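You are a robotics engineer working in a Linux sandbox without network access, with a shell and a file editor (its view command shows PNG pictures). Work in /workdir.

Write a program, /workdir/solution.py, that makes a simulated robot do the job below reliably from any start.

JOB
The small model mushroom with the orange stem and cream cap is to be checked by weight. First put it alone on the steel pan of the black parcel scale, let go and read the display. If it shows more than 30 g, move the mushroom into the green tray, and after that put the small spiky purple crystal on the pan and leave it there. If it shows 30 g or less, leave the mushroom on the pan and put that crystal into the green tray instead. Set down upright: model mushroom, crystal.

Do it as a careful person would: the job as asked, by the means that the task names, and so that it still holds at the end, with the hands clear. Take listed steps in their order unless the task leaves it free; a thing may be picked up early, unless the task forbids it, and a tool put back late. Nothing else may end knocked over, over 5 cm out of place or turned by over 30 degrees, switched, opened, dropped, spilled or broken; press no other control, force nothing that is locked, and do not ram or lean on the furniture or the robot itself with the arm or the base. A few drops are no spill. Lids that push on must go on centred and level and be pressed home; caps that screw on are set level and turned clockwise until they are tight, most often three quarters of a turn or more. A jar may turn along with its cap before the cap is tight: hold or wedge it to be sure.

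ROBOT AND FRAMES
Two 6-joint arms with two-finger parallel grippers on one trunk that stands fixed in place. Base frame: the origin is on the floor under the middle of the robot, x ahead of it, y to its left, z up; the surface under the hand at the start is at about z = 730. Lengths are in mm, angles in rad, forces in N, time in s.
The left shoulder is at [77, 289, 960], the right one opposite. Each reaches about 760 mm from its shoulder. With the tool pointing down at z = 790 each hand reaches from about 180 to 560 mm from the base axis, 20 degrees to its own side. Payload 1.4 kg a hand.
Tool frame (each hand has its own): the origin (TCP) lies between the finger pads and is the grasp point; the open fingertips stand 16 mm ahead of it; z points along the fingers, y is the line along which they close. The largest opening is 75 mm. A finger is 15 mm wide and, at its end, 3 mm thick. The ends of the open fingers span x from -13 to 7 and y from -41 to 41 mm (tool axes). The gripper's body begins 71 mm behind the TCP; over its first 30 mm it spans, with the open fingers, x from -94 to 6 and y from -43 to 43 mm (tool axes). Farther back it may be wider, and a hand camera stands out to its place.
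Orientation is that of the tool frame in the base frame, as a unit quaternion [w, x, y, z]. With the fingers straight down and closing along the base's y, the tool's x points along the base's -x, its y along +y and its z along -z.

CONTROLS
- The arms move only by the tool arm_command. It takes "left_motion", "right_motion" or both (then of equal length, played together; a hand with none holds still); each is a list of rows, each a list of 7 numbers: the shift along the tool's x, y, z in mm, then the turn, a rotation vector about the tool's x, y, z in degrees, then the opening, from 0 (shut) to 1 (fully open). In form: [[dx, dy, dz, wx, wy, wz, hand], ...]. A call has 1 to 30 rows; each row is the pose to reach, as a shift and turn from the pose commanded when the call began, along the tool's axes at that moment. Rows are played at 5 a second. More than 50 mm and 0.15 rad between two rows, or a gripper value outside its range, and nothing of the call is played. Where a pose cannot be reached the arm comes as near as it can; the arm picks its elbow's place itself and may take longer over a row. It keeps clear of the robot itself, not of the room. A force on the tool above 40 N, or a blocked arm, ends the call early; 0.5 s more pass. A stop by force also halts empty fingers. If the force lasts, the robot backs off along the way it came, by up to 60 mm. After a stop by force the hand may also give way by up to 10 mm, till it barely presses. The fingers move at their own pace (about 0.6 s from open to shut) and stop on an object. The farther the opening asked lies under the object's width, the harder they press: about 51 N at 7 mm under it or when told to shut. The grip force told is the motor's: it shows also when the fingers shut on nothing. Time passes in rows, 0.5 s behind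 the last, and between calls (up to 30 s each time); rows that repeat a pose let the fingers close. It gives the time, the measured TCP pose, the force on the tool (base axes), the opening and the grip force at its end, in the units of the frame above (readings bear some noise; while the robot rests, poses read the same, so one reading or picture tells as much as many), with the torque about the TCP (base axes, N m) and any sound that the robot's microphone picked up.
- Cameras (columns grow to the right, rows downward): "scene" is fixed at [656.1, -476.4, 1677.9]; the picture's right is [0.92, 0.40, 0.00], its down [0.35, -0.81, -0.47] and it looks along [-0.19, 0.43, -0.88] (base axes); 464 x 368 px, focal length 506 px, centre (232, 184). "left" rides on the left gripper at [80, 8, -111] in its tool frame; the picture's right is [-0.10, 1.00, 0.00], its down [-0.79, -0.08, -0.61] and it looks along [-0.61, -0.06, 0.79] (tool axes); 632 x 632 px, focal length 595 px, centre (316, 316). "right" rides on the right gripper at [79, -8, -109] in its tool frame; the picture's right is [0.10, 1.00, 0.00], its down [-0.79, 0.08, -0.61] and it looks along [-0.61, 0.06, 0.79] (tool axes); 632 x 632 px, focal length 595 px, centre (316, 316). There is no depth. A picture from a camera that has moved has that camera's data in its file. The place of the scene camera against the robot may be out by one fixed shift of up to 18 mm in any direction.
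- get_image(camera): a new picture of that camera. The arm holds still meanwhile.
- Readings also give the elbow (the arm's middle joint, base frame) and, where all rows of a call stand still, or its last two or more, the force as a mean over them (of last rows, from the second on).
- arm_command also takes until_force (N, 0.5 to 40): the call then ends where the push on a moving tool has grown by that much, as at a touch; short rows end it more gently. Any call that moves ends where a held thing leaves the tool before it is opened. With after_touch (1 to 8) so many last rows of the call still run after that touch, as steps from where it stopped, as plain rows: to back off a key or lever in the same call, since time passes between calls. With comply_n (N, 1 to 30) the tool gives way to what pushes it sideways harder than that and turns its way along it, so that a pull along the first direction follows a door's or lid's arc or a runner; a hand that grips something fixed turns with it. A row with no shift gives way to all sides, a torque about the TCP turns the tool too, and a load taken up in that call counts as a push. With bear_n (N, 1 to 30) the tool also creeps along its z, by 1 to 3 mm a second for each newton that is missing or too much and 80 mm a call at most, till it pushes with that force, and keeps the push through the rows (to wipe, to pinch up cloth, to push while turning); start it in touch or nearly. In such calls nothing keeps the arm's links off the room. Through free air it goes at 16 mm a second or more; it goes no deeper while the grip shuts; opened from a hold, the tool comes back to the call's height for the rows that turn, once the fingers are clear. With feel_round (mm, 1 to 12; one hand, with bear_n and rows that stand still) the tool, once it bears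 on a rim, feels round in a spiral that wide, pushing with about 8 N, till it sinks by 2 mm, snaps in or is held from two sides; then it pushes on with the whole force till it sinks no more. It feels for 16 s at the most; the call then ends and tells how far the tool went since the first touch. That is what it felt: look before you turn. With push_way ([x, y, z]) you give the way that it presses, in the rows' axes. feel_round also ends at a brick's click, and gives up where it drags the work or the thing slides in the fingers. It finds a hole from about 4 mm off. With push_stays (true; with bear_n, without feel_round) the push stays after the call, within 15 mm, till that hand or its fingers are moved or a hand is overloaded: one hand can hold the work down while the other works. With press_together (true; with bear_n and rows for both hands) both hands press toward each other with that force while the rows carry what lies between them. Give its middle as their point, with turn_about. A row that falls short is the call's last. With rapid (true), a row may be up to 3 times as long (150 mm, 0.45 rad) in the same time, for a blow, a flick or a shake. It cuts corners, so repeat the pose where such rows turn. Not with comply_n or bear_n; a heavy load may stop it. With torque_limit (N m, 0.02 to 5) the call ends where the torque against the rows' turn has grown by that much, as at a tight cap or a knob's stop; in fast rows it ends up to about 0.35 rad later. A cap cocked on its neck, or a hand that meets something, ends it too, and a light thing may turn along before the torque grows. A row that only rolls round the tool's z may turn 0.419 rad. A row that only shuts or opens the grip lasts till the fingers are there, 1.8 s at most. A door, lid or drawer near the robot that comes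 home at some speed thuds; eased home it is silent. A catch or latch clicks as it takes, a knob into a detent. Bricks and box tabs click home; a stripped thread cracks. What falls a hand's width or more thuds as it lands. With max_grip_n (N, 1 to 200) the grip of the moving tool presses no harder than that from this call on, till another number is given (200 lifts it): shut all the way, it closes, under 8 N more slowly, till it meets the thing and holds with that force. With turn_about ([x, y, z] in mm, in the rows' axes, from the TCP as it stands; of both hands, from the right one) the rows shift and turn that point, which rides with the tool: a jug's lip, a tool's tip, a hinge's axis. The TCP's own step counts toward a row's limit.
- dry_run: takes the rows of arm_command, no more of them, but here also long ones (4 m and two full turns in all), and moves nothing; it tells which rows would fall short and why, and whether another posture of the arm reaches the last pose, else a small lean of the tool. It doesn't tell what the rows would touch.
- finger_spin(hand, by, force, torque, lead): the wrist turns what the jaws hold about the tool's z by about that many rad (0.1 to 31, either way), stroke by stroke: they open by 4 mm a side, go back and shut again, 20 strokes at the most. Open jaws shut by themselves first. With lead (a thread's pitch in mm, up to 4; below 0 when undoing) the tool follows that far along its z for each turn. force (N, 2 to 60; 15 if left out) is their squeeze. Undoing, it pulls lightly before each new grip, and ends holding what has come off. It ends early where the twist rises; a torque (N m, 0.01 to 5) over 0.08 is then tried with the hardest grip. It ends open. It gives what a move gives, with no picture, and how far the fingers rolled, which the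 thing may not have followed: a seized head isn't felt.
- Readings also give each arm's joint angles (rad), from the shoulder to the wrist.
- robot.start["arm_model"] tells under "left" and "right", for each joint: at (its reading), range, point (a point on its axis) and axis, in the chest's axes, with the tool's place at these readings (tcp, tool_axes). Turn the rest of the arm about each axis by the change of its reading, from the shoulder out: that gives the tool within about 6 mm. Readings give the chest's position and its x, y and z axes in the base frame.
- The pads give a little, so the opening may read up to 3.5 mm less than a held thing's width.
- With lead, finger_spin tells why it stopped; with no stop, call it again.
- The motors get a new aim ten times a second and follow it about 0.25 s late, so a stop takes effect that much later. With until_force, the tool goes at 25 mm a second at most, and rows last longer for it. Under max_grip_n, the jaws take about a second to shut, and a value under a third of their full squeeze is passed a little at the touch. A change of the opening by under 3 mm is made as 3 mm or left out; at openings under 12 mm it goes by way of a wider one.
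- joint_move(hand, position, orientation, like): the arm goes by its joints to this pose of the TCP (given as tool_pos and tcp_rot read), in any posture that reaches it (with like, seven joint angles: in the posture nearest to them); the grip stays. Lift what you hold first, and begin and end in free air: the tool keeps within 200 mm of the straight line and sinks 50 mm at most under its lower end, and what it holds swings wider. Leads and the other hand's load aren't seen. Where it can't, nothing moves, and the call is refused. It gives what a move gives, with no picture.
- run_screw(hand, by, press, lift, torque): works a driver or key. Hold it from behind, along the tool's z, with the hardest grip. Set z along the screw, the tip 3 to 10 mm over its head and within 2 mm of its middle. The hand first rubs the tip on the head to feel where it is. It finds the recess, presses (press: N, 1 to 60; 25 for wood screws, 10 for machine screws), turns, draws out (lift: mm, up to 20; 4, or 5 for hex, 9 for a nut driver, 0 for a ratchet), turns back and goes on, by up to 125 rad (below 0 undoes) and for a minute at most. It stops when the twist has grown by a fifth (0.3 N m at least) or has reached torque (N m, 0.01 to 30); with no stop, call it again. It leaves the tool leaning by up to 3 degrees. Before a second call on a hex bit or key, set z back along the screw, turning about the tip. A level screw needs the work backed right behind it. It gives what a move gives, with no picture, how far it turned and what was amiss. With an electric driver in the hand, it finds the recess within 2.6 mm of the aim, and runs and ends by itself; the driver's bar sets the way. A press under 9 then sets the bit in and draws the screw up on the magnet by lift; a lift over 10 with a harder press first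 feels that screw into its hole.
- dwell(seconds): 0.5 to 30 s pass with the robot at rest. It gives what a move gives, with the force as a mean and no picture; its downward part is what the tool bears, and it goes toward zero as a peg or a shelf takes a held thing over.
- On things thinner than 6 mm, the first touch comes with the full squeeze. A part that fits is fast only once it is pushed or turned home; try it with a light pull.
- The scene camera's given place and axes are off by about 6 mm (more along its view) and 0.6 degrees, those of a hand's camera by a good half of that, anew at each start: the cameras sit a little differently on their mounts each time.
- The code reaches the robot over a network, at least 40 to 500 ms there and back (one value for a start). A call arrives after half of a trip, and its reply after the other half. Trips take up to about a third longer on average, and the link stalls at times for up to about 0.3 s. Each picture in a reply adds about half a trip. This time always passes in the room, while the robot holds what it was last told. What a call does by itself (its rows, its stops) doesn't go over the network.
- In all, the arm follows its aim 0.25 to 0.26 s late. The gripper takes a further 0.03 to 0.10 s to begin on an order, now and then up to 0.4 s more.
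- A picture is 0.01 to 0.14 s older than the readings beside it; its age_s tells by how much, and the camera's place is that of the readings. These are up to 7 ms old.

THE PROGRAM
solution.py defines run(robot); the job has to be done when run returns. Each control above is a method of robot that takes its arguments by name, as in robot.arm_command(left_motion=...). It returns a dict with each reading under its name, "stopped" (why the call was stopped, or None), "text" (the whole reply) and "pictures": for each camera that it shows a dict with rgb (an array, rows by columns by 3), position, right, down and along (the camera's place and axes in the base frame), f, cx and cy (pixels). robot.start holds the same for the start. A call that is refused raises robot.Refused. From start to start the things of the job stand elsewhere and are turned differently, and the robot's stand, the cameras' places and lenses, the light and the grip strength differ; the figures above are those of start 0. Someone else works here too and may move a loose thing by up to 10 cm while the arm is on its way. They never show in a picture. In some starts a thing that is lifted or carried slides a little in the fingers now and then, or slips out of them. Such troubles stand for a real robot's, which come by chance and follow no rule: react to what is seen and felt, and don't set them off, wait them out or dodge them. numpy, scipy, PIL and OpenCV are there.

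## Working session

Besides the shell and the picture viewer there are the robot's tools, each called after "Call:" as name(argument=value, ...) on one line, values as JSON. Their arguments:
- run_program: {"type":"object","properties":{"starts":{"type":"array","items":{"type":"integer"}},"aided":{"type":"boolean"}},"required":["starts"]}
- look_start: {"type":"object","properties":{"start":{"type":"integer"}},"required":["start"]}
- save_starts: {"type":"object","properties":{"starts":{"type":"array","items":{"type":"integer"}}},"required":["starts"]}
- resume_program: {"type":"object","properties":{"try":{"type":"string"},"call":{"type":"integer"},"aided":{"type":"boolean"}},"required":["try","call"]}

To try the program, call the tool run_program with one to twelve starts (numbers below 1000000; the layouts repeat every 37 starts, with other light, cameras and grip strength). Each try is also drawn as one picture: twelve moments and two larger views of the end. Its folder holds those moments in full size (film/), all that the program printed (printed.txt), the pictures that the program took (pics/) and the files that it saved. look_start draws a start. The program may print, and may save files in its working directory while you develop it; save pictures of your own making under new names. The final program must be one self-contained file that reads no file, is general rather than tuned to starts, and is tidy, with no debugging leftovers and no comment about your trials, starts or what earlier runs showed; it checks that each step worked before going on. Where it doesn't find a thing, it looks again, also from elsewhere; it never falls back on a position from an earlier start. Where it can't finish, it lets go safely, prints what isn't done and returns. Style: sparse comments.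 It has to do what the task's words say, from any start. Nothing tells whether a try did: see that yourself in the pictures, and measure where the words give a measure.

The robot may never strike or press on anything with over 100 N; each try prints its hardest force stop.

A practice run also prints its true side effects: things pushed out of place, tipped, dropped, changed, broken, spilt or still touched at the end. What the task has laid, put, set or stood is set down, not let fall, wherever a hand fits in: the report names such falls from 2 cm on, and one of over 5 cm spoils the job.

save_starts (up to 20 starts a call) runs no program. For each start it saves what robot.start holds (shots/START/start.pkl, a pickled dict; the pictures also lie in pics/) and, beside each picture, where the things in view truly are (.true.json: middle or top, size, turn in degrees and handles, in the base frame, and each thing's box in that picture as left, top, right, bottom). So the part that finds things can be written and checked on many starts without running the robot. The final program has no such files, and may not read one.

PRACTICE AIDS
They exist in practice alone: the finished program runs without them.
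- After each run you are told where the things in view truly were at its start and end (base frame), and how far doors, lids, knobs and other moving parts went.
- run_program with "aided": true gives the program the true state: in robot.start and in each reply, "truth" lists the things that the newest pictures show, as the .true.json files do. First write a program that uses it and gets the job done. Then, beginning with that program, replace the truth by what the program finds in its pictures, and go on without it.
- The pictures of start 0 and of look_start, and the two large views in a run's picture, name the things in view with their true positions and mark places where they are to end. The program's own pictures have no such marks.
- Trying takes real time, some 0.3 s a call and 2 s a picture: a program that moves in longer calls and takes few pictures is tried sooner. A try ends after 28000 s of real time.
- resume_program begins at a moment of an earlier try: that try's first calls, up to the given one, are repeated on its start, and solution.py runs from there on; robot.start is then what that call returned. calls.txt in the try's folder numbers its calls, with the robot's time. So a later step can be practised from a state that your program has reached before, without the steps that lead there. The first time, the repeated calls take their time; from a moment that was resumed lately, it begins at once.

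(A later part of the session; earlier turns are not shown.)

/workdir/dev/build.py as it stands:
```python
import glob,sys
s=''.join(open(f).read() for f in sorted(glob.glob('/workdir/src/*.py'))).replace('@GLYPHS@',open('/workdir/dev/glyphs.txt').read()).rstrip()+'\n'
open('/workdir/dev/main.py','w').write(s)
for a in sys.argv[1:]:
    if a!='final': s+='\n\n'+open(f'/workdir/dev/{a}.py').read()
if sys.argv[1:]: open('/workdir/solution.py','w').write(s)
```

Call:
resume_program(try="047_start28", call=38, aided=true)

```text
start 28: the program ran to its end; ended at 262 s after 152 calls; force stops 0; side effects: none; picture: runs/051_start28/film.png
truly, at the start (base frame, mm): model mushroom middle [539.0, -185.0, 761.0], turned 75.0 degrees; parcel scale pan top [468.0, 140.0, 748.0], turned -90.0 degrees; finished parts tray middle [711.0, 117.0, 740.0], turned -98.0 degrees; model crystal middle [544.0, -17.0, 751.0], turned -9.0 degrees; parcel scale tare button middle [364.0, 85.0, 749.0], slid to -0.0 (shut 0.0, open 2.0); parcel scale middle [450.0, 140.0, 739.0], turned -90.0 degrees; ring diorama middle [450.0, -315.0, 829.0], turned -142.0 degrees; model cat middle [370.0, -218.0, 750.0], turned -126.0 degrees; model penguin middle [385.0, -100.0, 747.0], turned -144.0 degrees; model frog middle [450.0, -110.0, 745.0], turned -142.0 degrees; model turtle middle [386.0, -158.0, 738.0], turned -121.0 degrees
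truly, at the end (base frame, mm): model mushroom middle [714.0, 114.0, 765.0], turned 171.0 degrees; parcel scale pan top [468.0, 140.0, 748.0], turned -90.0 degrees; finished parts tray middle [711.0, 117.0, 740.0], turned -98.0 degrees; model crystal middle [469.0, 143.0, 769.0], turned 3.0 degrees; ring diorama middle [441.0, -317.0, 829.0], turned -140.0 degrees; model cat middle [370.0, -218.0, 750.0], turned -126.0 degrees
truly, parts that move: parcel scale tare button slides from 0 (shut) to 2 (open) mm: -0 at the start, -0 to -0 on the way, -0 at the end; first jointed lizard sixth link turns from -30 (shut) to 30 (open) degrees: -14 at the start, -14 to -14 on the way, -14 at the end; first jointed lizard fifth link turns from -30 (shut) to 30 (open) degrees: -22 at the start, -22 to -22 on the way, -22 at the end; second jointed lizard sixth link turns from -30 (shut) to 30 (open) degrees: -14 at the start, -14 to -14 on the way, -14 at the end; second jointed lizard fifth link turns from -30 (shut) to 30 (open) degrees: -22 at the start, -22 to -22 on the way, -22 at the end; first jointed lizard fourth link turns from -30 (shut) to 30 (open) degrees: -16 at the start, -16 to -16 on the way, -16 at the end; second jointed lizard fourth link turns from -30 (shut) to 30 (open) degrees: -16 at the start, -16 to -16 on the way, -16 at the end; first jointed lizard third link turns from -30 (shut) to 30 (open) degrees: 8 at the start, 8 to 8 on the way, 8 at the end
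The display shows 55 g.
Trying again: the mushroom is not where it was set down.
Done.
```

```bash
cd /workdir && sed -n 60,170p runs/051_start28/log.txt | grep -v " route \| align " | cut -c1-170
```

```text
117.4 #43 check_hold grip in tool [-10.8   0.9  -6.7] axis [0.5 0.4] foot [ 571.  -240.7  755.9] true ([559.0, -245.0, 783.0], 1, 77.0)
117.4 #43 pick ok
124.8 #44 follow r to [490.9 130.4 813.5 120.9 -28.9   0.3] err [ 5.4 -8.5 -4.6 -0.2  0.1 -0.6] lead [-7.2 10.   1.4] w 41.2
124.8 #45 check_hold grip in tool [-12.1  -3.1  -6.9] axis [-1.8  3.5] foot [491.2 129.8 772. ] true ([466.0, 127.0, 795.0], 1, 179.0)
127.3 #46 follow r to [488.5 128.  810.7 119.1 -29.1   4. ] err [ -3.3  -4.4 -11.2   0.6   1.6  -0.4] lead [-4.3 12.2 18.3] w 41.2
128.3 #47 follow r to [488.5 128.  810.7 119.1 -29.1   4. ] err [ 1.   0.8  1.1 -0.3 -0.2  0.5] lead [-3.7 12.5 20.4] w 41.2
128.3 #48 check_hold grip in tool [-12.3  -3.2  -6.6] axis [-0.1 -0.4] foot [483.7 139.2 775.3] true ([459.0, 134.0, 798.0], 3, 180.0)
131.2 #50 follow r to [488.4 127.7 796.  119.1 -29.3   4. ] err [ 0.3  0.5 -1.8 -0.4  0.2  0.6] lead [-8.4  5.3 -0.6] w 41.0
131.2 #51 check_hold grip in tool [-12.5  -3.   -6.6] axis [-0.2 -0.2] foot [482.6 138.5 757.3] true ([458.0, 134.0, 782.0], 3, 179.0)
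133.5 #52 nudge [-1.1 -1.1 -3. ] [488.8 128.8 792.5]
134.4 #53 nudge [-0.9 -1.3 -3. ] [490.9 130.  792.1]
135.2 #54 nudge [-2.  -1.9 -3. ] [491.2 128.7 792.3]
136.1 #55 nudge [0.  0.  6.8] [490.3 129.8 792.5]
137.5 #56 grip 50.0 50.2 [487.5 126.5 790.3]
139.0 #57 grip 66.0 66.1 [486.6 125.4 789.5]
140.8 #58 follow r to [465.8  96.4 845.5 118.9 -29.9   3.9] err [ 5.6 -4.3 -3.8 -0.5 -0.  -0.1] lead [-6.7  3.   9.2] w 66.1
140.8 #58 place ok
140.8 #59 measure mushroom (array([485.6, 142.1, 752. ]), array([0., 0.])) exp [484.8 140.7 755.6] true ([460.0, 138.0, 779.0], 0, 178.0)
140.8 #59 bring ok
147.0 #60 follow r to [ 272.1 -497.7 1010.   -43.     0.    20.1] err [ 0.8 -2.9 -0.8 -0.6 -0.2 -0.1] lead [1.3 1.3 0.6] w 75.0
150.3 #61 follow l to [344.7 162.  881.  -26.3   0.    8.6] err [-2.4  2.3 -0.6 -0.3 -0.4  0. ] lead [ 3.7 -4.5 -0.6] w 75.0
150.3 #62 display_face True
150.3 #62 read_face 55
152.8 #63 follow l to [337.4 197.  861.3 -43.5   0.  -17.2] err [ 0.8 -0.8  0.7  0.  -0.2  0.3] lead [ 1.  -0.7 -2.4] w 75.0
152.8 #64 display_face True
152.8 #64 read_face 55
157.1 #65 follow l to [ 272.1  497.7 1010.    43.     0.    20.1] err [-2.5 -0.7 -1.3 -0.   0.2 -0.5] lead [3.1 3.8 0.6] w 75.0
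157.1 #66 survey [467.3 141.2   0. ] [726.5 119.8   1.4] [([450.0, 140.0, 739.0], -90.0), ([711.0, 117.0, 740.0], -98.0)]
157.1 #66 candidates mushroom [array([476.1, 140.3, 748. ])]
157.1 #66 candidates crystal [array([561.8, -19.7, 730. ])]
157.1 #66 locate ok
157.1 #67 survey [467.3 141.2   0. ] [726.5 119.8   1.4] [([450.0, 140.0, 739.0], -90.0), ([711.0, 117.0, 740.0], -98.0)]
157.1 #67 candidates mushroom [array([476.1, 140.3, 748. ])]
157.1 #67 candidates crystal [array([562.1, -19.1, 730. ])]
157.1 #67 locate ok
157.1 #67 cheapest_move 8.4 ('left', array([483.4, 142.9, 779.3, -20.3,   0. ,  50. ]), array([724.4, 120.9, 765.3, -27.6,   0. ,  50. ]))
161.3 #68 follow l to [405.1 172.  835.3 -20.3   0.   50. ] err [-0.6  1.1 -0.4 -0.4 -0.2 -0.1] lead [ 2.3 -3.5  0. ] w 75.0
161.3 #69 measure mushroom (array([477.9, 139.9, 749.7]), array([0., 0.])) exp [485.6 142.1 748. ] true ([460.0, 138.0, 779.0], 0, 178.0)
164.8 #70 follow l to [397.4 169.7 837.  -20.3   0.   50. ] err [-2.2 -0.6 -1.3 -0.3 -0.1 -0.1] lead [-0.1 -1.4  1.7] w 75.0
164.8 #71 measure mushroom (array([477.8, 139.7, 749.6]), array([0., 0.])) exp [477.9 139.9 749.7] true ([460.0, 138.0, 779.0], 0, 178.0)
169.6 #72 follow l to [475.6 140.5 786.9 -20.3   0.   50. ] err [-2.2 -1.2  1.1 -0.5 -0.1 -0.1] lead [ 4.   0.4 -2.5] w 75.0
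169.6 #73 measure mushroom (array([479.1, 140.9, 748.5]), array([0., 0.])) exp [477.8 139.7 749.6] true ([460.0, 138.0, 779.0], 0, 178.0)
170.8 #74 follow l to [476.9 141.7 779.8 -20.3   0.   50. ] err [ 0.1 -1.4  0.6 -0.1 -0.   0.2] lead [ 3.6  1.8 -2.9] w 75.0
170.8 #75 measure mushroom (array([479.1, 141.2, 748.3]), array([0., 0.])) exp [479.1 140.9 748.5] true ([460.0, 138.0, 779.0], 0, 178.0)
170.8 #77 correct_height -0.3
176.2 #78 grip 0 46.4 [478.4 140.3 781.3]
177.5 #79 follow l to [478.4 140.3 807.3 -20.5  -0.1  50.3] err [-3.4  1.5 -3.   0.1  0.1 -0.8] lead [ 6.8 -0.7  6.9] w 46.4
177.5 #80 check_hold grip in tool [ -7.3   1.7 -10.1] axis [-0.3  1.4] foot [473.  143.4 771.5] true ([456.0, 139.0, 801.0], 1, 178.0)
177.5 #80 pick ok
183.3 #81 follow l to [723.5 118.8 804.8 -27.6   1.   49. ] err [-2.3 -1.5 -0.4  0.   0.1 -0.4] lead [ 2.   2.7 -3.5] w 46.4
183.3 #82 check_hold grip in tool [-7.2  1.1 -9.9] axis [ 1.3 -1.3] foot [718.2 120.1 771.4] true ([702.0, 111.0, 800.0], 2, 171.0)
186.0 #83 follow l to [724.  118.9 805.1 -27.6   0.6  50.4] err [-1.7  0.6 -1.3 -0.2 -0.6 -0.5] lead [3.7 1.6 5.2] w 46.4
187.1 #84 follow l to [724.  118.9 805.1 -27.6   0.6  50.4] err [-3.1 -0.6 -6.9  0.   0.  -0.7] lead [ 5.7 -2.4 12. ] w 46.4
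187.9 #85 follow l to [724.  118.9 805.1 -27.6   0.6  50.4] err [-1.4  0.5 -2.4 -0.1 -0.2 -0.5] lead [ 6.4  0.8 14.3] w 46.4
187.9 #86 check_hold grip in tool [-7.4  0.4 -9.3] axis [ 0.2 -1. ] foot [720.7 121.8 769.4] true ([707.0, 117.0, 798.0], 1, 171.0)
191.3 #88 follow l to [723.7 119.6 778.3 -27.6  -0.3  50.6] err [-1.7  0.3 -0.2  0.   0.1 -0.7] lead [ 3.7  0.8 -3.2] w 46.4
191.3 #89 check_hold grip in tool [-14.9  -0.6   7.8] axis [ 22.6 -14. ] foot [717.7 123.2 744.4] true ([708.0, 116.0, 775.0], 0, 171.0)
193.4 #90 nudge [-0.1  0.1 -3. ] [723.9 119.8 777.4]
194.2 #91 nudge [-1.1  0.1 -3. ] [724.7 119.1 776.8]
195.1 #92 nudge [-1.5  0.5 -3. ] [722.3 119.7 770.7]
196.0 #93 nudge [-0.2  0.2 -3. ] [722.8 119.3 770.5]
196.8 #94 nudge [-0.5  0.4 -3. ] [722.7 119.8 767.7]
197.7 #95 nudge [-0.4  0.1 -3. ] [723.5 119.4 767.6]
198.5 #96 nudge [-0.8  0.3 -3. ] [724.3 119.2 767.3]
199.4 #97 nudge [-1.3  0.4 -3. ] [727.  118.3 767.8]
200.2 #98 nudge [0.  0.  8.6] [727.  118.3 768.1]
202.5 #99 grip 55.4 55.5 [727.3 117.5 768.7]
204.0 #100 grip 66 66.3 [727.3 117.3 768.7]
206.5 #101 follow l to [653.1 155.7 824.7 -27.8   0.5  53.2] err [-0.5 -1.9 -2.5  0.  -0.1 -0.4] lead [1.3 3.2 6.5] w 66.3
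206.5 #101 place ok
206.5 #102 measure mushroom None exp [724.5 121.  734.5] true ([714.0, 114.0, 765.0], 0, 171.0)
212.0 #103 follow l to [ 272.1  497.7 1010.    43.     0.    20.1] err [ 0.6  2.2 -0.4 -0.1  0.2 -0.4] lead [-1.3 -0.4 -0.8] w 75.0
212.0 #104 survey [467.3 141.2   0. ] [726.5 119.8   1.4] [([450.0, 140.0, 739.0], -90.0), ([711.0, 117.0, 740.0], -98.0)]
212.0 #104 candidates mushroom [array([735.3, 116.6, 734. ])]
212.0 #104 candidates crystal [array([562.1, -19.1, 730. ])]
212.0 #104 candidates mushroom [array([735.3, 116.6, 734. ])]
216.1 #105 follow l to [585.7 167.3 874.5 -15.2   0.   25.8] err [-0.3  0.7  2.9 -0.2 -0.1  0.3] lead [-0.1 -2.8 -5.6] w 75.0
216.1 #106 measure mushroom (array([725.3, 115.6, 734.2]), array([0., 0.])) exp [735.3 116.6 734. ] true ([714.0, 114.0, 765.0], 0, 171.0)
216.1 #106 locate ok
216.1 #106 bring ok
220.9 #107 follow l to [ 272.1  497.7 1010.    43.     0.    20.1] err [ 0.3 -0.2  3.2 -0.6 -0.   0.1] lead [0.1 0.4 1.7] w 75.0
220.9 #108 survey [467.3 141.2   0. ] [726.5 119.8   1.4] [([450.0, 140.0, 739.0], -90.0), ([711.0, 117.0, 740.0], -98.0)]
220.9 #108 candidates mushroom [array([735.3, 116.6, 734. ])]
220.9 #108 candidates crystal [array([561.8, -19.7, 730. ])]
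220.9 #108 locate ok
220.9 #108 cheapest_move 6.6 ('left', array([556.2, -16.1, 751.6, -32.5,   0. ,  30. ]), array([479.1, 143.6, 769.6, -20.5,   0. ,  30. ]))
226.0 #109 follow l to [531.8  -0.6 801.6 -32.5   0.   30. ] err [-0.3 -1.6  4.1 -0.2 -0.1  0.2] lead [-0.7 -0.1 -7.1] w 75.0
226.0 #110 measure crystal (array([554. , -17.8, 729.1]), array([0., 0.])) exp [561.8 -19.7 730. ] true ([544.0, -17.0, 751.0], 0, -9.0)
227.7 #111 follow l to [524.    1.3 800.7 -32.5   0.   30. ] err [-2.2  0.8 -4.7 -0.1 -0.1 -0.5] lead [ 2.4 -1.1  6.7] w 56.2
228.6 #112 follow l to [524.    1.3 800.7 -32.5   0.   30. ] err [-0.8  0.4  0.4  0.  -0.2 -0.2] lead [ 3.8 -1.9  8.2] w 53.4
228.6 #113 measure crystal (array([555.5, -17.7, 729.5]), array([0., 0.])) exp [554.  -17.8 729.1] true ([544.0, -17.0, 751.0], 0, -9.0)
230.3 #114 follow l to [549.9 -14.1 757.1 -32.5   0.   30. ] err [-0.5  0.5  1.7  0.2  0.1  0.1] lead [ 0.5  2.2 -7.3] w 53.4
230.3 #115 measure crystal (array([555. , -17.5, 729. ]), array([0., 0.])) exp [555.5 -17.7 729.5] true ([544.0, -17.0, 751.0], 0, -9.0)
231.6 #116 follow l to [549.4 -13.9 750.6 -32.5   0.   30. ] err [ 2.4 -1.3  2.7 -0.1  0.2  0.5] lead [ 0.3  3.4 -8.8] w 53.4
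```

View /workdir/runs/051_start28/film.png

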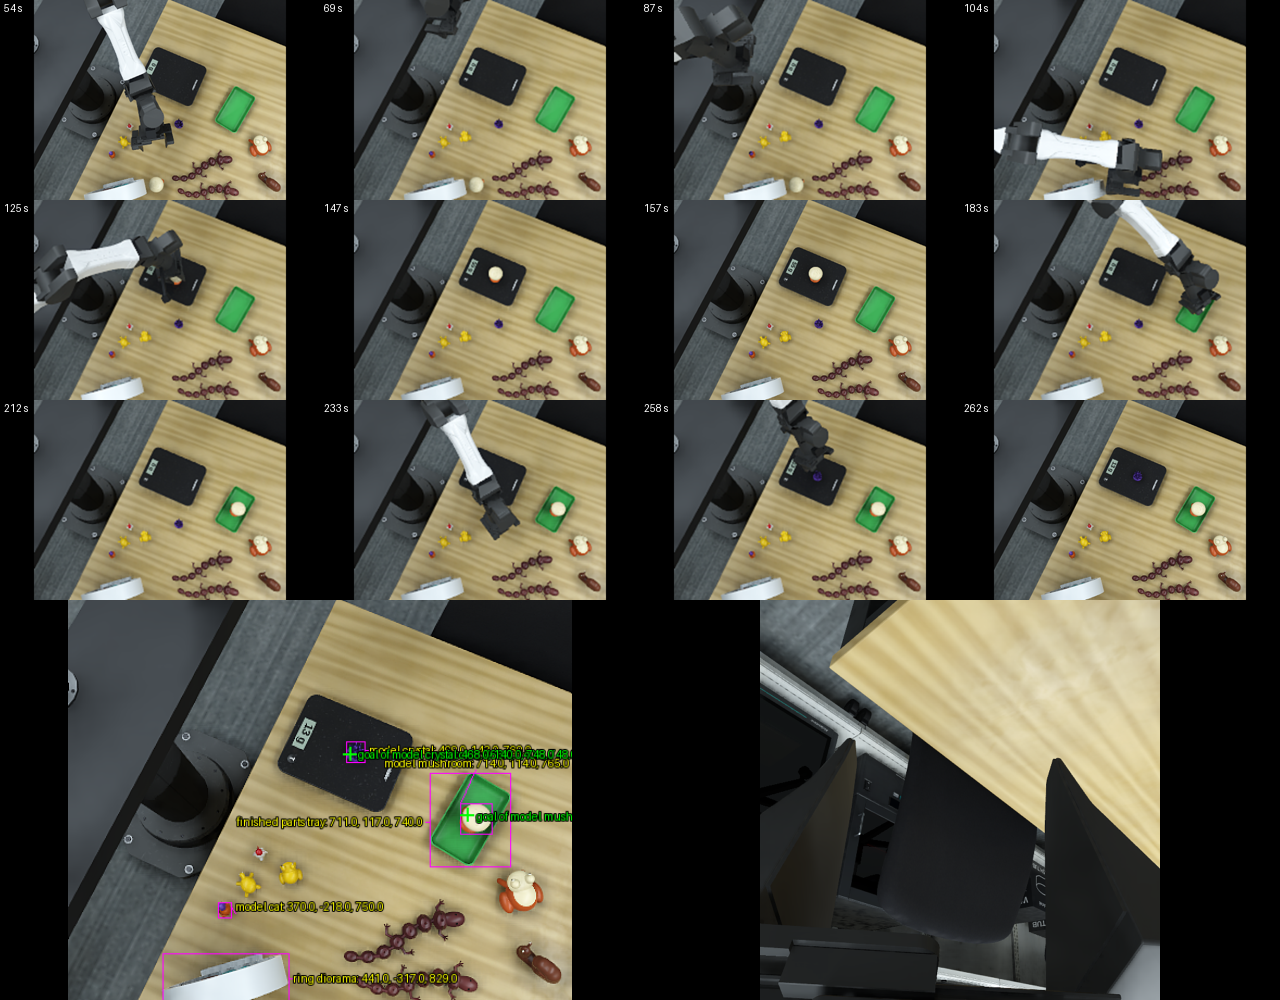

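```bash
cd /workdir && python3 dev/build.py final && awk 'length>120' solution.py | wc -l && wc -l solution.py && python3 -m py_compile solution.py && grep -n "open(\|truth\|print(" solution.py; (python3 -m pyflakes solution.py 2>/dev/null || true); cp solution.py dev/final_052.py; rm -rf dev/src_v7; cp -r src dev/src_v7; ls runs | sed 's/.*start//' | sort -n | uniq | tr '\n' ' '
```

```text
0
1669 solution.py
1607:                print(f"Trying again: {trouble}.")
1649:        print(f"The display shows {grams} g.")
1664:        print("Done.")
1669:        print(f"Stopped: {trouble}. Not done: {'; '.join(job.to_do)}.")
0 1 2 3 4 5 6 7 8 9 10 11 12 13 14 15 16 17 18 19 20 21 22 23 24 25 26 27 28 29 30 32 33 34 35 36 38 40 41 42 43 44 45 46 47 48 49 50 51 52 53 54 55 56 58 60 63 74 75 76 77 78 79 80 81 82 83 84 85 86 87 88 89 90 91 92 94 96 100 111 113 116 118 123 154 160 207 209 222 225 227 231 240 246 248 264 269 275 307 310 337 346 371 376 383 390 394 396 
```

Call:
run_program(starts=[398,407,409,411,413,415,417,419,421,423,425,427])

```text
start 398: the program ran to its end; ended at 208 s after 155 calls; force stops 0; side effects: none; picture: runs/052_start398/film.png
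truly, at the start (base frame, mm): model mushroom middle [539.0, -185.0, 761.0], turned 75.0 degrees; parcel scale pan top [468.0, 140.0, 748.0], turned -90.0 degrees; finished parts tray middle [711.0, 117.0, 740.0], turned -98.0 degrees; model crystal middle [544.0, -17.0, 751.0], turned -9.0 degrees; parcel scale middle [450.0, 140.0, 739.0], turned -90.0 degrees; parcel scale tare button middle [364.0, 85.0, 749.0], slid to -0.0 (shut 0.0, open 2.0); ring diorama middle [450.0, -315.0, 829.0], turned -142.0 degrees; model cat middle [369.0, -218.0, 750.0], turned -126.0 degrees; model penguin middle [385.0, -100.0, 747.0], turned -144.0 degrees; model frog middle [450.0, -110.0, 745.0], turned -142.0 degrees; model turtle middle [386.0, -158.0, 738.0], turned -121.0 degrees
truly, at the end (base frame, mm): model mushroom middle [714.0, 115.0, 765.0], turned 86.0 degrees; parcel scale pan top [468.0, 140.0, 748.0], turned -90.0 degrees; finished parts tray middle [711.0, 117.0, 740.0], turned -98.0 degrees; model crystal middle [468.0, 141.0, 769.0], turned 2.0 degrees; ring diorama middle [450.0, -315.0, 829.0], turned -142.0 degrees; model cat middle [369.0, -218.0, 750.0], turned -126.0 degrees
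truly, parts that move: parcel scale tare button slides from 0 (shut) to 2 (open) mm: -0 at the start, -0 to -0 on the way, -0 at the end; first jointed lizard sixth link turns from -30 (shut) to 30 (open) degrees: -14 at the start, -14 to -14 on the way, -14 at the end; first jointed lizard fifth link turns from -30 (shut) to 30 (open) degrees: -22 at the start, -22 to -22 on the way, -22 at the end; first jointed lizard fourth link turns from -30 (shut) to 30 (open) degrees: -16 at the start, -16 to -16 on the way, -16 at the end; second jointed lizard sixth link turns from -30 (shut) to 30 (open) degrees: -14 at the start, -14 to -14 on the way, -14 at the end; first jointed lizard third link turns from -30 (shut) to 30 (open) degrees: 8 at the start, 8 to 8 on the way, 8 at the end; first jointed lizard second link turns from -30 (shut) to 30 (open) degrees: 18 at the start, 18 to 18 on the way, 18 at the end; second jointed lizard fifth link turns from -30 (shut) to 30 (open) degrees: -22 at the start, -22 to -22 on the way, -22 at the end
Trying again: the mushroom is not where it was.
The display shows 55 g.
Done.

start 407: the program ran to its end; ended at 215 s after 136 calls; force stops 0; side effects: none; picture: runs/052_start407/film.png
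truly, at the start (base frame, mm): model mushroom middle [561.0, -276.0, 761.0], turned -101.0 degrees; parcel scale pan top [468.0, 40.0, 748.0], turned -90.0 degrees; finished parts tray middle [679.0, 85.0, 740.0], turned 4.0 degrees; model crystal middle [602.0, -152.0, 751.0], turned 125.0 degrees; ring diorama middle [450.0, -415.0, 829.0], turned -142.0 degrees; parcel scale tare button middle [364.0, -15.0, 749.0], slid to -0.0 (shut 0.0, open 2.0); parcel scale middle [450.0, 40.0, 739.0], turned -90.0 degrees; model cat middle [369.0, -318.0, 750.0], turned -126.0 degrees; model turtle middle [386.0, -258.0, 738.0], turned -121.0 degrees; model penguin middle [385.0, -200.0, 747.0], turned -144.0 degrees; model frog middle [450.0, -210.0, 745.0], turned -142.0 degrees
truly, at the end (base frame, mm): model mushroom middle [687.0, 73.0, 765.0], turned -43.0 degrees; parcel scale pan top [468.0, 40.0, 748.0], turned -90.0 degrees; finished parts tray middle [679.0, 85.0, 740.0], turned 4.0 degrees; model crystal middle [470.0, 45.0, 769.0], turned 150.0 degrees; ring diorama middle [450.0, -415.0, 829.0], turned -142.0 degrees; model cat middle [369.0, -318.0, 750.0], turned -126.0 degrees; model turtle middle [386.0, -258.0, 738.0], turned -121.0 degrees; model penguin middle [385.0, -200.0, 747.0], turned -144.0 degrees; model frog middle [450.0, -210.0, 745.0], turned -142.0 degrees
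truly, parts that move: parcel scale tare button slides from 0 (shut) to 2 (open) mm: -0 at the start, -0 to -0 on the way, -0 at the end; first jointed lizard sixth link turns from -30 (shut) to 30 (open) degrees: -14 at the start, -14 to -14 on the way, -14 at the end; first jointed lizard fifth link turns from -30 (shut) to 30 (open) degrees: -22 at the start, -22 to -22 on the way, -22 at the end; first jointed lizard fourth link turns from -30 (shut) to 30 (open) degrees: -16 at the start, -16 to -16 on the way, -16 at the end; second jointed lizard sixth link turns from -30 (shut) to 30 (open) degrees: -14 at the start, -14 to -14 on the way, -14 at the end; first jointed lizard third link turns from -30 (shut) to 30 (open) degrees: 8 at the start, 8 to 8 on the way, 8 at the end; first jointed lizard second link turns from -30 (shut) to 30 (open) degrees: 18 at the start, 18 to 18 on the way, 18 at the end; second jointed lizard fifth link turns from -30 (shut) to 30 (open) degrees: -22 at the start, -22 to -22 on the way, -22 at the end
The display shows 55 g.
Done.

start 409: the program ran to its end; ended at 208 s after 134 calls; force stops 0; side effects: none; picture: runs/052_start409/film.png
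truly, at the start (base frame, mm): model mushroom middle [527.0, -200.0, 761.0], turned 128.0 degrees; parcel scale pan top [468.0, 90.0, 748.0], turned -90.0 degrees; finished parts tray middle [666.0, 160.0, 740.0], turned 46.0 degrees; model crystal middle [501.0, -38.0, 751.0], turned -23.0 degrees; ring diorama middle [450.0, -365.0, 829.0], turned -142.0 degrees; parcel scale tare button middle [364.0, 35.0, 749.0], slid to -0.0 (shut 0.0, open 2.0); parcel scale middle [450.0, 90.0, 739.0], turned -90.0 degrees; model cat middle [369.0, -268.0, 750.0], turned -126.0 degrees; model penguin middle [385.0, -150.0, 747.0], turned -144.0 degrees; model turtle middle [386.0, -208.0, 738.0], turned -121.0 degrees; model frog middle [450.0, -160.0, 745.0], turned -142.0 degrees
truly, at the end (base frame, mm): model mushroom middle [668.0, 158.0, 765.0], turned -112.0 degrees; parcel scale pan top [468.0, 90.0, 748.0], turned -90.0 degrees; finished parts tray middle [666.0, 160.0, 740.0], turned 46.0 degrees; model crystal middle [466.0, 94.0, 769.0], turned -14.0 degrees; ring diorama middle [450.0, -365.0, 829.0], turned -142.0 degrees; model cat middle [369.0, -268.0, 750.0], turned -126.0 degrees; model turtle middle [386.0, -208.0, 738.0], turned -121.0 degrees
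truly, parts that move: parcel scale tare button slides from 0 (shut) to 2 (open) mm: -0 at the start, -0 to -0 on the way, -0 at the end; first jointed lizard sixth link turns from -30 (shut) to 30 (open) degrees: -14 at the start, -14 to -14 on the way, -14 at the end; first jointed lizard fifth link turns from -30 (shut) to 30 (open) degrees: -22 at the start, -22 to -22 on the way, -22 at the end; first jointed lizard fourth link turns from -30 (shut) to 30 (open) degrees: -16 at the start, -16 to -16 on the way, -16 at the end; first jointed lizard third link turns from -30 (shut) to 30 (open) degrees: 8 at the start, 8 to 8 on the way, 8 at the end; first jointed lizard second link turns from -30 (shut) to 30 (open) degrees: 18 at the start, 18 to 18 on the way, 18 at the end; second jointed lizard sixth link turns from -30 (shut) to 30 (open) degrees: -14 at the start, -14 to -14 on the way, -14 at the end; first jointed lizard first link turns from -30 (shut) to 30 (open) degrees: 14 at the start, 14 to 14 on the way, 14 at the end
The display shows 55 g.
Done.

start 411: the program ran to its end; ended at 207 s after 136 calls; force stops 0; side effects: none; picture: runs/052_start411/film.png
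truly, at the start (base frame, mm): model mushroom middle [505.0, -232.0, 761.0], turned -160.0 degrees; parcel scale pan top [418.0, 90.0, 748.0], turned -90.0 degrees; finished parts tray middle [621.0, 33.0, 740.0], turned 134.0 degrees; model crystal middle [470.0, -121.0, 751.0], turned -19.0 degrees; parcel scale tare button middle [314.0, 35.0, 749.0], slid to -0.0 (shut 0.0, open 2.0); parcel scale middle [400.0, 90.0, 739.0], turned -90.0 degrees; ring diorama middle [400.0, -365.0, 829.0], turned -142.0 degrees; model cat middle [319.0, -268.0, 750.0], turned -126.0 degrees; model penguin middle [335.0, -150.0, 747.0], turned -144.0 degrees; model turtle middle [336.0, -208.0, 738.0], turned -121.0 degrees; model frog middle [400.0, -160.0, 745.0], turned -142.0 degrees; first jointed lizard sixth link middle [560.0, -248.0, 735.0], turned to -14.0 degrees (shut -30.0, open 30.0)
truly, at the end (base frame, mm): model mushroom middle [622.0, 32.0, 765.0], turned -138.0 degrees; parcel scale pan top [418.0, 90.0, 748.0], turned -90.0 degrees; finished parts tray middle [621.0, 33.0, 740.0], turned 134.0 degrees; model crystal middle [426.0, 91.0, 769.0], turned 2.0 degrees; ring diorama middle [400.0, -365.0, 829.0], turned -142.0 degrees; model cat middle [319.0, -268.0, 750.0], turned -126.0 degrees; model turtle middle [336.0, -208.0, 738.0], turned -121.0 degrees
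truly, parts that move: parcel scale tare button slides from 0 (shut) to 2 (open) mm: -0 at the start, -0 to -0 on the way, -0 at the end; first jointed lizard sixth link turns from -30 (shut) to 30 (open) degrees: -14 at the start, -14 to -14 on the way, -14 at the end; first jointed lizard fifth link turns from -30 (shut) to 30 (open) degrees: -22 at the start, -22 to -22 on the way, -22 at the end; first jointed lizard fourth link turns from -30 (shut) to 30 (open) degrees: -16 at the start, -16 to -16 on the way, -16 at the end; second jointed lizard sixth link turns from -30 (shut) to 30 (open) degrees: -14 at the start, -14 to -14 on the way, -14 at the end; first jointed lizard third link turns from -30 (shut) to 30 (open) degrees: 8 at the start, 8 to 8 on the way, 8 at the end; first jointed lizard second link turns from -30 (shut) to 30 (open) degrees: 18 at the start, 18 to 18 on the way, 18 at the end; second jointed lizard fifth link turns from -30 (shut) to 30 (open) degrees: -22 at the start, -22 to -22 on the way, -22 at the end
The display shows 55 g.
Done.

start 413: the program ran to its end; ended at 287 s after 201 calls; force stops 0; side effects: none; picture: runs/052_start413/film.png
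truly, at the start (base frame, mm): model mushroom middle [566.0, -160.0, 761.0], turned 62.0 degrees; parcel scale pan top [468.0, 140.0, 748.0], turned -90.0 degrees; finished parts tray middle [702.0, 152.0, 740.0], turned 68.0 degrees; model crystal middle [446.0, -36.0, 751.0], turned -18.0 degrees; ring diorama middle [450.0, -315.0, 829.0], turned -142.0 degrees; parcel scale tare button middle [364.0, 85.0, 749.0], slid to -0.0 (shut 0.0, open 2.0); parcel scale middle [450.0, 140.0, 739.0], turned -90.0 degrees; model cat middle [369.0, -218.0, 750.0], turned -126.0 degrees; model penguin middle [385.0, -100.0, 747.0], turned -144.0 degrees; model frog middle [450.0, -110.0, 745.0], turned -142.0 degrees; model turtle middle [386.0, -158.0, 738.0], turned -121.0 degrees
truly, at the end (base frame, mm): model mushroom middle [702.0, 149.0, 765.0], turned -159.0 degrees; parcel scale pan top [468.0, 140.0, 748.0], turned -90.0 degrees; finished parts tray middle [702.0, 152.0, 740.0], turned 68.0 degrees; model crystal middle [471.0, 141.0, 769.0], turned -1.0 degrees; ring diorama middle [450.0, -315.0, 829.0], turned -142.0 degrees; model cat middle [369.0, -218.0, 750.0], turned -126.0 degrees
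truly, parts that move: parcel scale tare button slides from 0 (shut) to 2 (open) mm: -0 at the start, -0 to -0 on the way, -0 at the end; first jointed lizard sixth link turns from -30 (shut) to 30 (open) degrees: -14 at the start, -14 to -14 on the way, -14 at the end; first jointed lizard fifth link turns from -30 (shut) to 30 (open) degrees: -22 at the start, -22 to -22 on the way, -22 at the end; first jointed lizard fourth link turns from -30 (shut) to 30 (open) degrees: -16 at the start, -16 to -16 on the way, -16 at the end; first jointed lizard third link turns from -30 (shut) to 30 (open) degrees: 8 at the start, 8 to 8 on the way, 8 at the end; second jointed lizard sixth link turns from -30 (shut) to 30 (open) degrees: -14 at the start, -14 to -14 on the way, -14 at the end; first jointed lizard second link turns from -30 (shut) to 30 (open) degrees: 18 at the start, 18 to 18 on the way, 18 at the end; second jointed lizard fifth link turns from -30 (shut) to 30 (open) degrees: -22 at the start, -22 to -22 on the way, -22 at the end
Trying again: the mushroom is not where it was.
Trying again: the left arm stopped: stopped in row 2 (left hand): the held thing left the tool; the commanded pose is now the measured one.
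The display shows 55 g.
Trying again: the mushroom is not where it was set down.
Done.

start 415: the program ran to its end; ended at 202 s after 145 calls; force stops 0; side effects: none; picture: runs/052_start415/film.png
truly, at the start (base frame, mm): model mushroom middle [414.0, -227.0, 761.0], turned -105.0 degrees; parcel scale pan top [418.0, 90.0, 748.0], turned -90.0 degrees; finished parts tray middle [583.0, -5.0, 740.0], turned 90.0 degrees; model crystal middle [329.0, -82.0, 751.0], turned 135.0 degrees; parcel scale tare button middle [314.0, 35.0, 749.0], slid to -0.0 (shut 0.0, open 2.0); parcel scale middle [400.0, 90.0, 739.0], turned -90.0 degrees; model penguin middle [335.0, -150.0, 747.0], turned -144.0 degrees; model turtle middle [336.0, -208.0, 738.0], turned -121.0 degrees; model cat middle [319.0, -268.0, 750.0], turned -126.0 degrees; model frog middle [400.0, -160.0, 745.0], turned -142.0 degrees; ring diorama middle [400.0, -365.0, 829.0], turned -142.0 degrees; first jointed lizard sixth link middle [560.0, -248.0, 735.0], turned to -14.0 degrees (shut -30.0, open 30.0); first jointed lizard fifth link middle [587.0, -236.0, 736.0], turned to -22.0 degrees (shut -30.0, open 30.0); first jointed lizard fourth link middle [610.0, -217.0, 736.0], turned to -16.0 degrees (shut -30.0, open 30.0); second jointed lizard sixth link middle [595.0, -280.0, 735.0], turned to -14.0 degrees (shut -30.0, open 30.0); first jointed lizard third link middle [624.0, -192.0, 737.0], turned to 8.0 degrees (shut -30.0, open 30.0)
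truly, at the end (base frame, mm): model mushroom middle [589.0, -4.0, 765.0], turned -3.0 degrees; parcel scale pan top [418.0, 90.0, 748.0], turned -90.0 degrees; finished parts tray middle [583.0, -5.0, 740.0], turned 90.0 degrees; model crystal middle [405.0, 97.0, 769.0], turned 163.0 degrees; ring diorama middle [400.0, -365.0, 829.0], turned -142.0 degrees; model cat middle [319.0, -268.0, 750.0], turned -126.0 degrees; model turtle middle [336.0, -208.0, 738.0], turned -121.0 degrees; model penguin middle [335.0, -150.0, 747.0], turned -144.0 degrees; model frog middle [400.0, -160.0, 745.0], turned -142.0 degrees
truly, parts that move: parcel scale tare button slides from 0 (shut) to 2 (open) mm: -0 at the start, -0 to -0 on the way, -0 at the end; first jointed lizard sixth link turns from -30 (shut) to 30 (open) degrees: -14 at the start, -14 to -14 on the way, -14 at the end; first jointed lizard fifth link turns from -30 (shut) to 30 (open) degrees: -22 at the start, -22 to -22 on the way, -22 at the end; first jointed lizard fourth link turns from -30 (shut) to 30 (open) degrees: -16 at the start, -16 to -16 on the way, -16 at the end; second jointed lizard sixth link turns from -30 (shut) to 30 (open) degrees: -14 at the start, -14 to -14 on the way, -14 at the end; first jointed lizard third link turns from -30 (shut) to 30 (open) degrees: 8 at the start, 8 to 8 on the way, 8 at the end; first jointed lizard second link turns from -30 (shut) to 30 (open) degrees: 18 at the start, 18 to 18 on the way, 18 at the end; second jointed lizard fifth link turns from -30 (shut) to 30 (open) degrees: -22 at the start, -22 to -22 on the way, -22 at the end
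The display shows 55 g.
Done.

start 417: the program ran to its end; ended at 194 s after 149 calls; force stops 0; side effects: none; picture: runs/052_start417/film.png
truly, at the start (base frame, mm): model mushroom middle [542.0, -294.0, 761.0], turned -83.0 degrees; parcel scale pan top [418.0, 90.0, 748.0], turned -90.0 degrees; finished parts tray middle [636.0, 25.0, 740.0], turned 3.0 degrees; model crystal middle [450.0, -71.0, 751.0], turned 130.0 degrees; parcel scale tare button middle [314.0, 35.0, 749.0], slid to -0.0 (shut 0.0, open 2.0); parcel scale middle [400.0, 90.0, 739.0], turned -90.0 degrees; ring diorama middle [400.0, -365.0, 829.0], turned -142.0 degrees; model penguin middle [335.0, -150.0, 747.0], turned -144.0 degrees; model cat middle [319.0, -268.0, 750.0], turned -126.0 degrees; model frog middle [400.0, -160.0, 745.0], turned -142.0 degrees; model turtle middle [336.0, -208.0, 738.0], turned -121.0 degrees
truly, at the end (base frame, mm): model mushroom middle [638.0, 20.0, 765.0], turned -62.0 degrees; parcel scale pan top [418.0, 90.0, 748.0], turned -90.0 degrees; finished parts tray middle [636.0, 25.0, 740.0], turned 3.0 degrees; model crystal middle [423.0, 92.0, 769.0], turned 147.0 degrees; ring diorama middle [400.0, -365.0, 829.0], turned -142.0 degrees; model cat middle [319.0, -268.0, 750.0], turned -126.0 degrees; model turtle middle [336.0, -208.0, 738.0], turned -121.0 degrees; model penguin middle [335.0, -150.0, 747.0], turned -144.0 degrees
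truly, parts that move: parcel scale tare button slides from 0 (shut) to 2 (open) mm: -0 at the start, -0 to -0 on the way, -0 at the end; first jointed lizard sixth link turns from -30 (shut) to 30 (open) degrees: -14 at the start, -14 to -14 on the way, -14 at the end; first jointed lizard fifth link turns from -30 (shut) to 30 (open) degrees: -22 at the start, -22 to -22 on the way, -22 at the end; first jointed lizard fourth link turns from -30 (shut) to 30 (open) degrees: -16 at the start, -16 to -16 on the way, -16 at the end; second jointed lizard sixth link turns from -30 (shut) to 30 (open) degrees: -14 at the start, -14 to -14 on the way, -14 at the end; first jointed lizard third link turns from -30 (shut) to 30 (open) degrees: 8 at the start, 8 to 8 on the way, 8 at the end; second jointed lizard fifth link turns from -30 (shut) to 30 (open) degrees: -22 at the start, -22 to -22 on the way, -22 at the end; second jointed lizard fourth link turns from -30 (shut) to 30 (open) degrees: -16 at the start, -16 to -16 on the way, -16 at the end
The display shows 55 g.
Done.

start 419: the program ran to its end; ended at 237 s after 147 calls; force stops 0; side effects: none; picture: runs/052_start419/film.png
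truly, at the start (base frame, mm): model mushroom middle [453.0, -238.0, 761.0], turned -15.0 degrees; parcel scale pan top [418.0, 90.0, 748.0], turned -90.0 degrees; finished parts tray middle [647.0, 122.0, 740.0], turned -166.0 degrees; model crystal middle [428.0, -61.0, 751.0], turned -142.0 degrees; parcel scale tare button middle [314.0, 35.0, 749.0], slid to -0.0 (shut 0.0, open 2.0); ring diorama middle [400.0, -365.0, 829.0], turned -142.0 degrees; parcel scale middle [400.0, 90.0, 739.0], turned -90.0 degrees; model cat middle [319.0, -268.0, 750.0], turned -126.0 degrees; model turtle middle [336.0, -208.0, 738.0], turned -121.0 degrees; model penguin middle [335.0, -150.0, 747.0], turned -144.0 degrees; model frog middle [400.0, -160.0, 745.0], turned -142.0 degrees
truly, at the end (base frame, mm): model mushroom middle [651.0, 121.0, 765.0], turned 101.0 degrees; parcel scale pan top [418.0, 90.0, 748.0], turned -90.0 degrees; finished parts tray middle [647.0, 122.0, 740.0], turned -166.0 degrees; model crystal middle [412.0, 81.0, 769.0], turned -127.0 degrees; ring diorama middle [400.0, -365.0, 829.0], turned -142.0 degrees; model cat middle [319.0, -268.0, 750.0], turned -126.0 degrees; model turtle middle [336.0, -208.0, 738.0], turned -121.0 degrees; model penguin middle [335.0, -150.0, 747.0], turned -144.0 degrees; model frog middle [400.0, -160.0, 745.0], turned -142.0 degrees
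truly, parts that move: parcel scale tare button slides from 0 (shut) to 2 (open) mm: -0 at the start, -0 to -0 on the way, -0 at the end; first jointed lizard sixth link turns from -30 (shut) to 30 (open) degrees: -14 at the start, -14 to -14 on the way, -14 at the end; first jointed lizard fifth link turns from -30 (shut) to 30 (open) degrees: -22 at the start, -22 to -22 on the way, -22 at the end; first jointed lizard fourth link turns from -30 (shut) to 30 (open) degrees: -16 at the start, -16 to -16 on the way, -16 at the end; second jointed lizard sixth link turns from -30 (shut) to 30 (open) degrees: -14 at the start, -14 to -14 on the way, -14 at the end; first jointed lizard third link turns from -30 (shut) to 30 (open) degrees: 8 at the start, 8 to 8 on the way, 8 at the end; first jointed lizard second link turns from -30 (shut) to 30 (open) degrees: 18 at the start, 18 to 18 on the way, 18 at the end; second jointed lizard fifth link turns from -30 (shut) to 30 (open) degrees: -22 at the start, -22 to -22 on the way, -22 at the end
The display shows 55 g.
Done.

start 421: the program ran to its end; ended at 193 s after 148 calls; force stops 0; side effects: none; picture: runs/052_start421/film.png
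truly, at the start (base frame, mm): model mushroom middle [522.0, -160.0, 761.0], turned -107.0 degrees; parcel scale pan top [468.0, 90.0, 748.0], turned -90.0 degrees; finished parts tray middle [695.0, 152.0, 740.0], turned 90.0 degrees; model crystal middle [510.0, -67.0, 751.0], turned -166.0 degrees; parcel scale middle [450.0, 90.0, 739.0], turned -90.0 degrees; parcel scale tare button middle [364.0, 35.0, 749.0], slid to -0.0 (shut 0.0, open 2.0); ring diorama middle [450.0, -365.0, 829.0], turned -142.0 degrees; model cat middle [369.0, -268.0, 750.0], turned -126.0 degrees; model turtle middle [386.0, -208.0, 738.0], turned -121.0 degrees; model penguin middle [385.0, -150.0, 747.0], turned -144.0 degrees; model frog middle [450.0, -160.0, 745.0], turned -142.0 degrees
truly, at the end (base frame, mm): model mushroom middle [697.0, 152.0, 765.0], turned -61.0 degrees; parcel scale pan top [468.0, 90.0, 748.0], turned -90.0 degrees; finished parts tray middle [695.0, 152.0, 740.0], turned 90.0 degrees; model crystal middle [463.0, 78.0, 769.0], turned -139.0 degrees; ring diorama middle [450.0, -365.0, 829.0], turned -142.0 degrees; model turtle middle [386.0, -208.0, 738.0], turned -121.0 degrees
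truly, parts that move: parcel scale tare button slides from 0 (shut) to 2 (open) mm: -0 at the start, -0 to -0 on the way, -0 at the end; first jointed lizard sixth link turns from -30 (shut) to 30 (open) degrees: -14 at the start, -14 to -14 on the way, -14 at the end; first jointed lizard fifth link turns from -30 (shut) to 30 (open) degrees: -22 at the start, -22 to -22 on the way, -22 at the end; first jointed lizard fourth link turns from -30 (shut) to 30 (open) degrees: -16 at the start, -16 to -16 on the way, -16 at the end; second jointed lizard sixth link turns from -30 (shut) to 30 (open) degrees: -14 at the start, -14 to -14 on the way, -14 at the end; first jointed lizard third link turns from -30 (shut) to 30 (open) degrees: 8 at the start, 8 to 8 on the way, 8 at the end; first jointed lizard second link turns from -30 (shut) to 30 (open) degrees: 18 at the start, 18 to 18 on the way, 18 at the end; second jointed lizard fifth link turns from -30 (shut) to 30 (open) degrees: -22 at the start, -22 to -22 on the way, -22 at the end
The display shows 55 g.
Trying again: the crystal is not where it was.
Done.

start 423: the program ran to its end; ended at 226 s after 161 calls; force stops 0; side effects: none; picture: runs/052_start423/film.png
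truly, at the start (base frame, mm): model mushroom middle [478.0, -169.0, 761.0], turned 2.0 degrees; parcel scale pan top [418.0, 90.0, 748.0], turned -90.0 degrees; finished parts tray middle [654.0, 87.0, 740.0], turned -72.0 degrees; model crystal middle [392.0, -87.0, 751.0], turned 39.0 degrees; ring diorama middle [400.0, -365.0, 829.0], turned -142.0 degrees; parcel scale middle [400.0, 90.0, 739.0], turned -90.0 degrees; model cat middle [319.0, -268.0, 750.0], turned -126.0 degrees; model turtle middle [336.0, -208.0, 738.0], turned -121.0 degrees; model frog middle [400.0, -160.0, 745.0], turned -142.0 degrees; first jointed lizard sixth link middle [560.0, -248.0, 735.0], turned to -14.0 degrees (shut -30.0, open 30.0); second jointed lizard sixth link middle [595.0, -280.0, 735.0], turned to -14.0 degrees (shut -30.0, open 30.0); second jointed lizard fifth link middle [622.0, -279.0, 735.0], turned to -22.0 degrees (shut -30.0, open 30.0); ring diorama middle [720.0, -380.0, 829.0], turned -145.0 degrees; first jointed lizard fifth link middle [587.0, -236.0, 736.0], turned to -22.0 degrees (shut -30.0, open 30.0)
truly, at the end (base frame, mm): model mushroom middle [655.0, 91.0, 765.0], turned 43.0 degrees; parcel scale pan top [418.0, 90.0, 748.0], turned -90.0 degrees; finished parts tray middle [654.0, 87.0, 740.0], turned -72.0 degrees; model crystal middle [431.0, 89.0, 769.0], turned 45.0 degrees; ring diorama middle [400.0, -365.0, 829.0], turned -142.0 degrees; model cat middle [319.0, -268.0, 750.0], turned -126.0 degrees; model turtle middle [336.0, -208.0, 738.0], turned -121.0 degrees
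truly, parts that move: first jointed lizard sixth link turns from -30 (shut) to 30 (open) degrees: -14 at the start, -14 to -14 on the way, -14 at the end; second jointed lizard sixth link turns from -30 (shut) to 30 (open) degrees: -14 at the start, -14 to -14 on the way, -14 at the end; second jointed lizard fifth link turns from -30 (shut) to 30 (open) degrees: -22 at the start, -22 to -22 on the way, -22 at the end; first jointed lizard fifth link turns from -30 (shut) to 30 (open) degrees: -22 at the start, -22 to -22 on the way, -22 at the end; parcel scale tare button slides from 0 (shut) to 2 (open) mm: -0 at the start, -0 to -0 on the way, -0 at the end; first jointed lizard fourth link turns from -30 (shut) to 30 (open) degrees: -16 at the start, -16 to -16 on the way, -16 at the end; first jointed lizard third link turns from -30 (shut) to 30 (open) degrees: 8 at the start, 8 to 8 on the way, 8 at the end; first jointed lizard second link turns from -30 (shut) to 30 (open) degrees: 18 at the start, 18 to 18 on the way, 18 at the end
The display shows 55 g.
Trying again: there is no safe way to move the mushroom.
Done.

start 425: the program ran to its end; ended at 267 s after 184 calls; force stops 0; side effects: none; picture: runs/052_start425/film.png
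truly, at the start (base frame, mm): model mushroom middle [532.0, -269.0, 761.0], turned -105.0 degrees; parcel scale pan top [468.0, 40.0, 748.0], turned -90.0 degrees; finished parts tray middle [681.0, -18.0, 740.0], turned -14.0 degrees; model crystal middle [489.0, -135.0, 751.0], turned -45.0 degrees; ring diorama middle [450.0, -415.0, 829.0], turned -142.0 degrees; parcel scale tare button middle [364.0, -15.0, 749.0], slid to -0.0 (shut 0.0, open 2.0); parcel scale middle [450.0, 40.0, 739.0], turned -90.0 degrees; model cat middle [369.0, -318.0, 750.0], turned -126.0 degrees; model turtle middle [386.0, -258.0, 738.0], turned -121.0 degrees; model penguin middle [385.0, -200.0, 747.0], turned -144.0 degrees; model frog middle [450.0, -210.0, 745.0], turned -142.0 degrees
truly, at the end (base frame, mm): model mushroom middle [666.0, -13.0, 765.0], turned 120.0 degrees; parcel scale pan top [468.0, 40.0, 748.0], turned -90.0 degrees; finished parts tray middle [681.0, -18.0, 740.0], turned -14.0 degrees; model crystal middle [473.0, 47.0, 769.0], turned -25.0 degrees; ring diorama middle [450.0, -415.0, 829.0], turned -142.0 degrees; model cat middle [369.0, -318.0, 750.0], turned -126.0 degrees; model turtle middle [386.0, -258.0, 738.0], turned -121.0 degrees; model penguin middle [385.0, -200.0, 747.0], turned -144.0 degrees; model frog middle [450.0, -210.0, 745.0], turned -142.0 degrees
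truly, parts that move: parcel scale tare button slides from 0 (shut) to 2 (open) mm: -0 at the start, -0 to -0 on the way, -0 at the end; first jointed lizard sixth link turns from -30 (shut) to 30 (open) degrees: -14 at the start, -14 to -14 on the way, -14 at the end; first jointed lizard fifth link turns from -30 (shut) to 30 (open) degrees: -22 at the start, -22 to -22 on the way, -22 at the end; first jointed lizard fourth link turns from -30 (shut) to 30 (open) degrees: -16 at the start, -16 to -16 on the way, -16 at the end; first jointed lizard third link turns from -30 (shut) to 30 (open) degrees: 8 at the start, 8 to 8 on the way, 8 at the end; first jointed lizard second link turns from -30 (shut) to 30 (open) degrees: 18 at the start, 18 to 18 on the way, 18 at the end; second jointed lizard sixth link turns from -30 (shut) to 30 (open) degrees: -14 at the start, -14 to -14 on the way, -14 at the end; first jointed lizard first link turns from -30 (shut) to 30 (open) degrees: 14 at the start, 14 to 14 on the way, 14 at the end
Trying again: the mushroom is not where it was.
Trying again: the right arm stopped: stopped in row 8 (right hand): the held thing left the tool; the commanded pose is now the measured one.
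Trying again: the mushroom is not where it was set down.
The display shows 55 g.
Done.

start 427: the program ran to its end; ended at 300 s after 191 calls; force stops 0; side effects: none; picture: runs/052_start427/film.png
truly, at the start (base frame, mm): model mushroom middle [607.0, -135.0, 761.0], turned 15.0 degrees; parcel scale pan top [468.0, 140.0, 748.0], turned -90.0 degrees; finished parts tray middle [702.0, 200.0, 740.0], turned -7.0 degrees; model crystal middle [589.0, -28.0, 751.0], turned 104.0 degrees; ring diorama middle [450.0, -315.0, 829.0], turned -142.0 degrees; parcel scale tare button middle [364.0, 85.0, 749.0], slid to -0.0 (shut 0.0, open 2.0); parcel scale middle [450.0, 140.0, 739.0], turned -90.0 degrees; model cat middle [370.0, -218.0, 750.0], turned -126.0 degrees; model penguin middle [385.0, -100.0, 747.0], turned -144.0 degrees; model turtle middle [386.0, -158.0, 738.0], turned -121.0 degrees; model frog middle [450.0, -110.0, 745.0], turned -142.0 degrees; first jointed lizard sixth link middle [610.0, -198.0, 735.0], turned to -14.0 degrees (shut -30.0, open 30.0); second jointed lizard sixth link middle [645.0, -230.0, 735.0], turned to -14.0 degrees (shut -30.0, open 30.0)
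truly, at the end (base frame, mm): model mushroom middle [687.0, 203.0, 765.0], turned 59.0 degrees; parcel scale pan top [468.0, 140.0, 748.0], turned -90.0 degrees; finished parts tray middle [702.0, 200.0, 740.0], turned -7.0 degrees; model crystal middle [472.0, 143.0, 769.0], turned 99.0 degrees; ring diorama middle [450.0, -315.0, 829.0], turned -142.0 degrees; model cat middle [370.0, -218.0, 750.0], turned -126.0 degrees; model turtle middle [386.0, -158.0, 738.0], turned -121.0 degrees
truly, parts that move: parcel scale tare button slides from 0 (shut) to 2 (open) mm: -0 at the start, -0 to -0 on the way, -0 at the end; first jointed lizard sixth link turns from -30 (shut) to 30 (open) degrees: -14 at the start, -14 to -14 on the way, -14 at the end; second jointed lizard sixth link turns from -30 (shut) to 30 (open) degrees: -14 at the start, -14 to -14 on the way, -14 at the end; first jointed lizard fifth link turns from -30 (shut) to 30 (open) degrees: -22 at the start, -22 to -22 on the way, -22 at the end; first jointed lizard fourth link turns from -30 (shut) to 30 (open) degrees: -16 at the start, -16 to -16 on the way, -16 at the end; first jointed lizard third link turns from -30 (shut) to 30 (open) degrees: 8 at the start, 8 to 8 on the way, 8 at the end; first jointed lizard second link turns from -30 (shut) to 30 (open) degrees: 18 at the start, 18 to 18 on the way, 18 at the end; first jointed lizard first link turns from -30 (shut) to 30 (open) degrees: 14 at the start, 14 to 14 on the way, 14 at the end
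Trying again: the mushroom is not where it was.
Trying again: the mushroom is not where it was.
Trying again: the mushroom is not where it was.
Trying again: the mushroom is not where it was.
Trying again: the mushroom is not where it was.
Trying again: the mushroom is not where it was.
The display shows 55 g.
Done.
```

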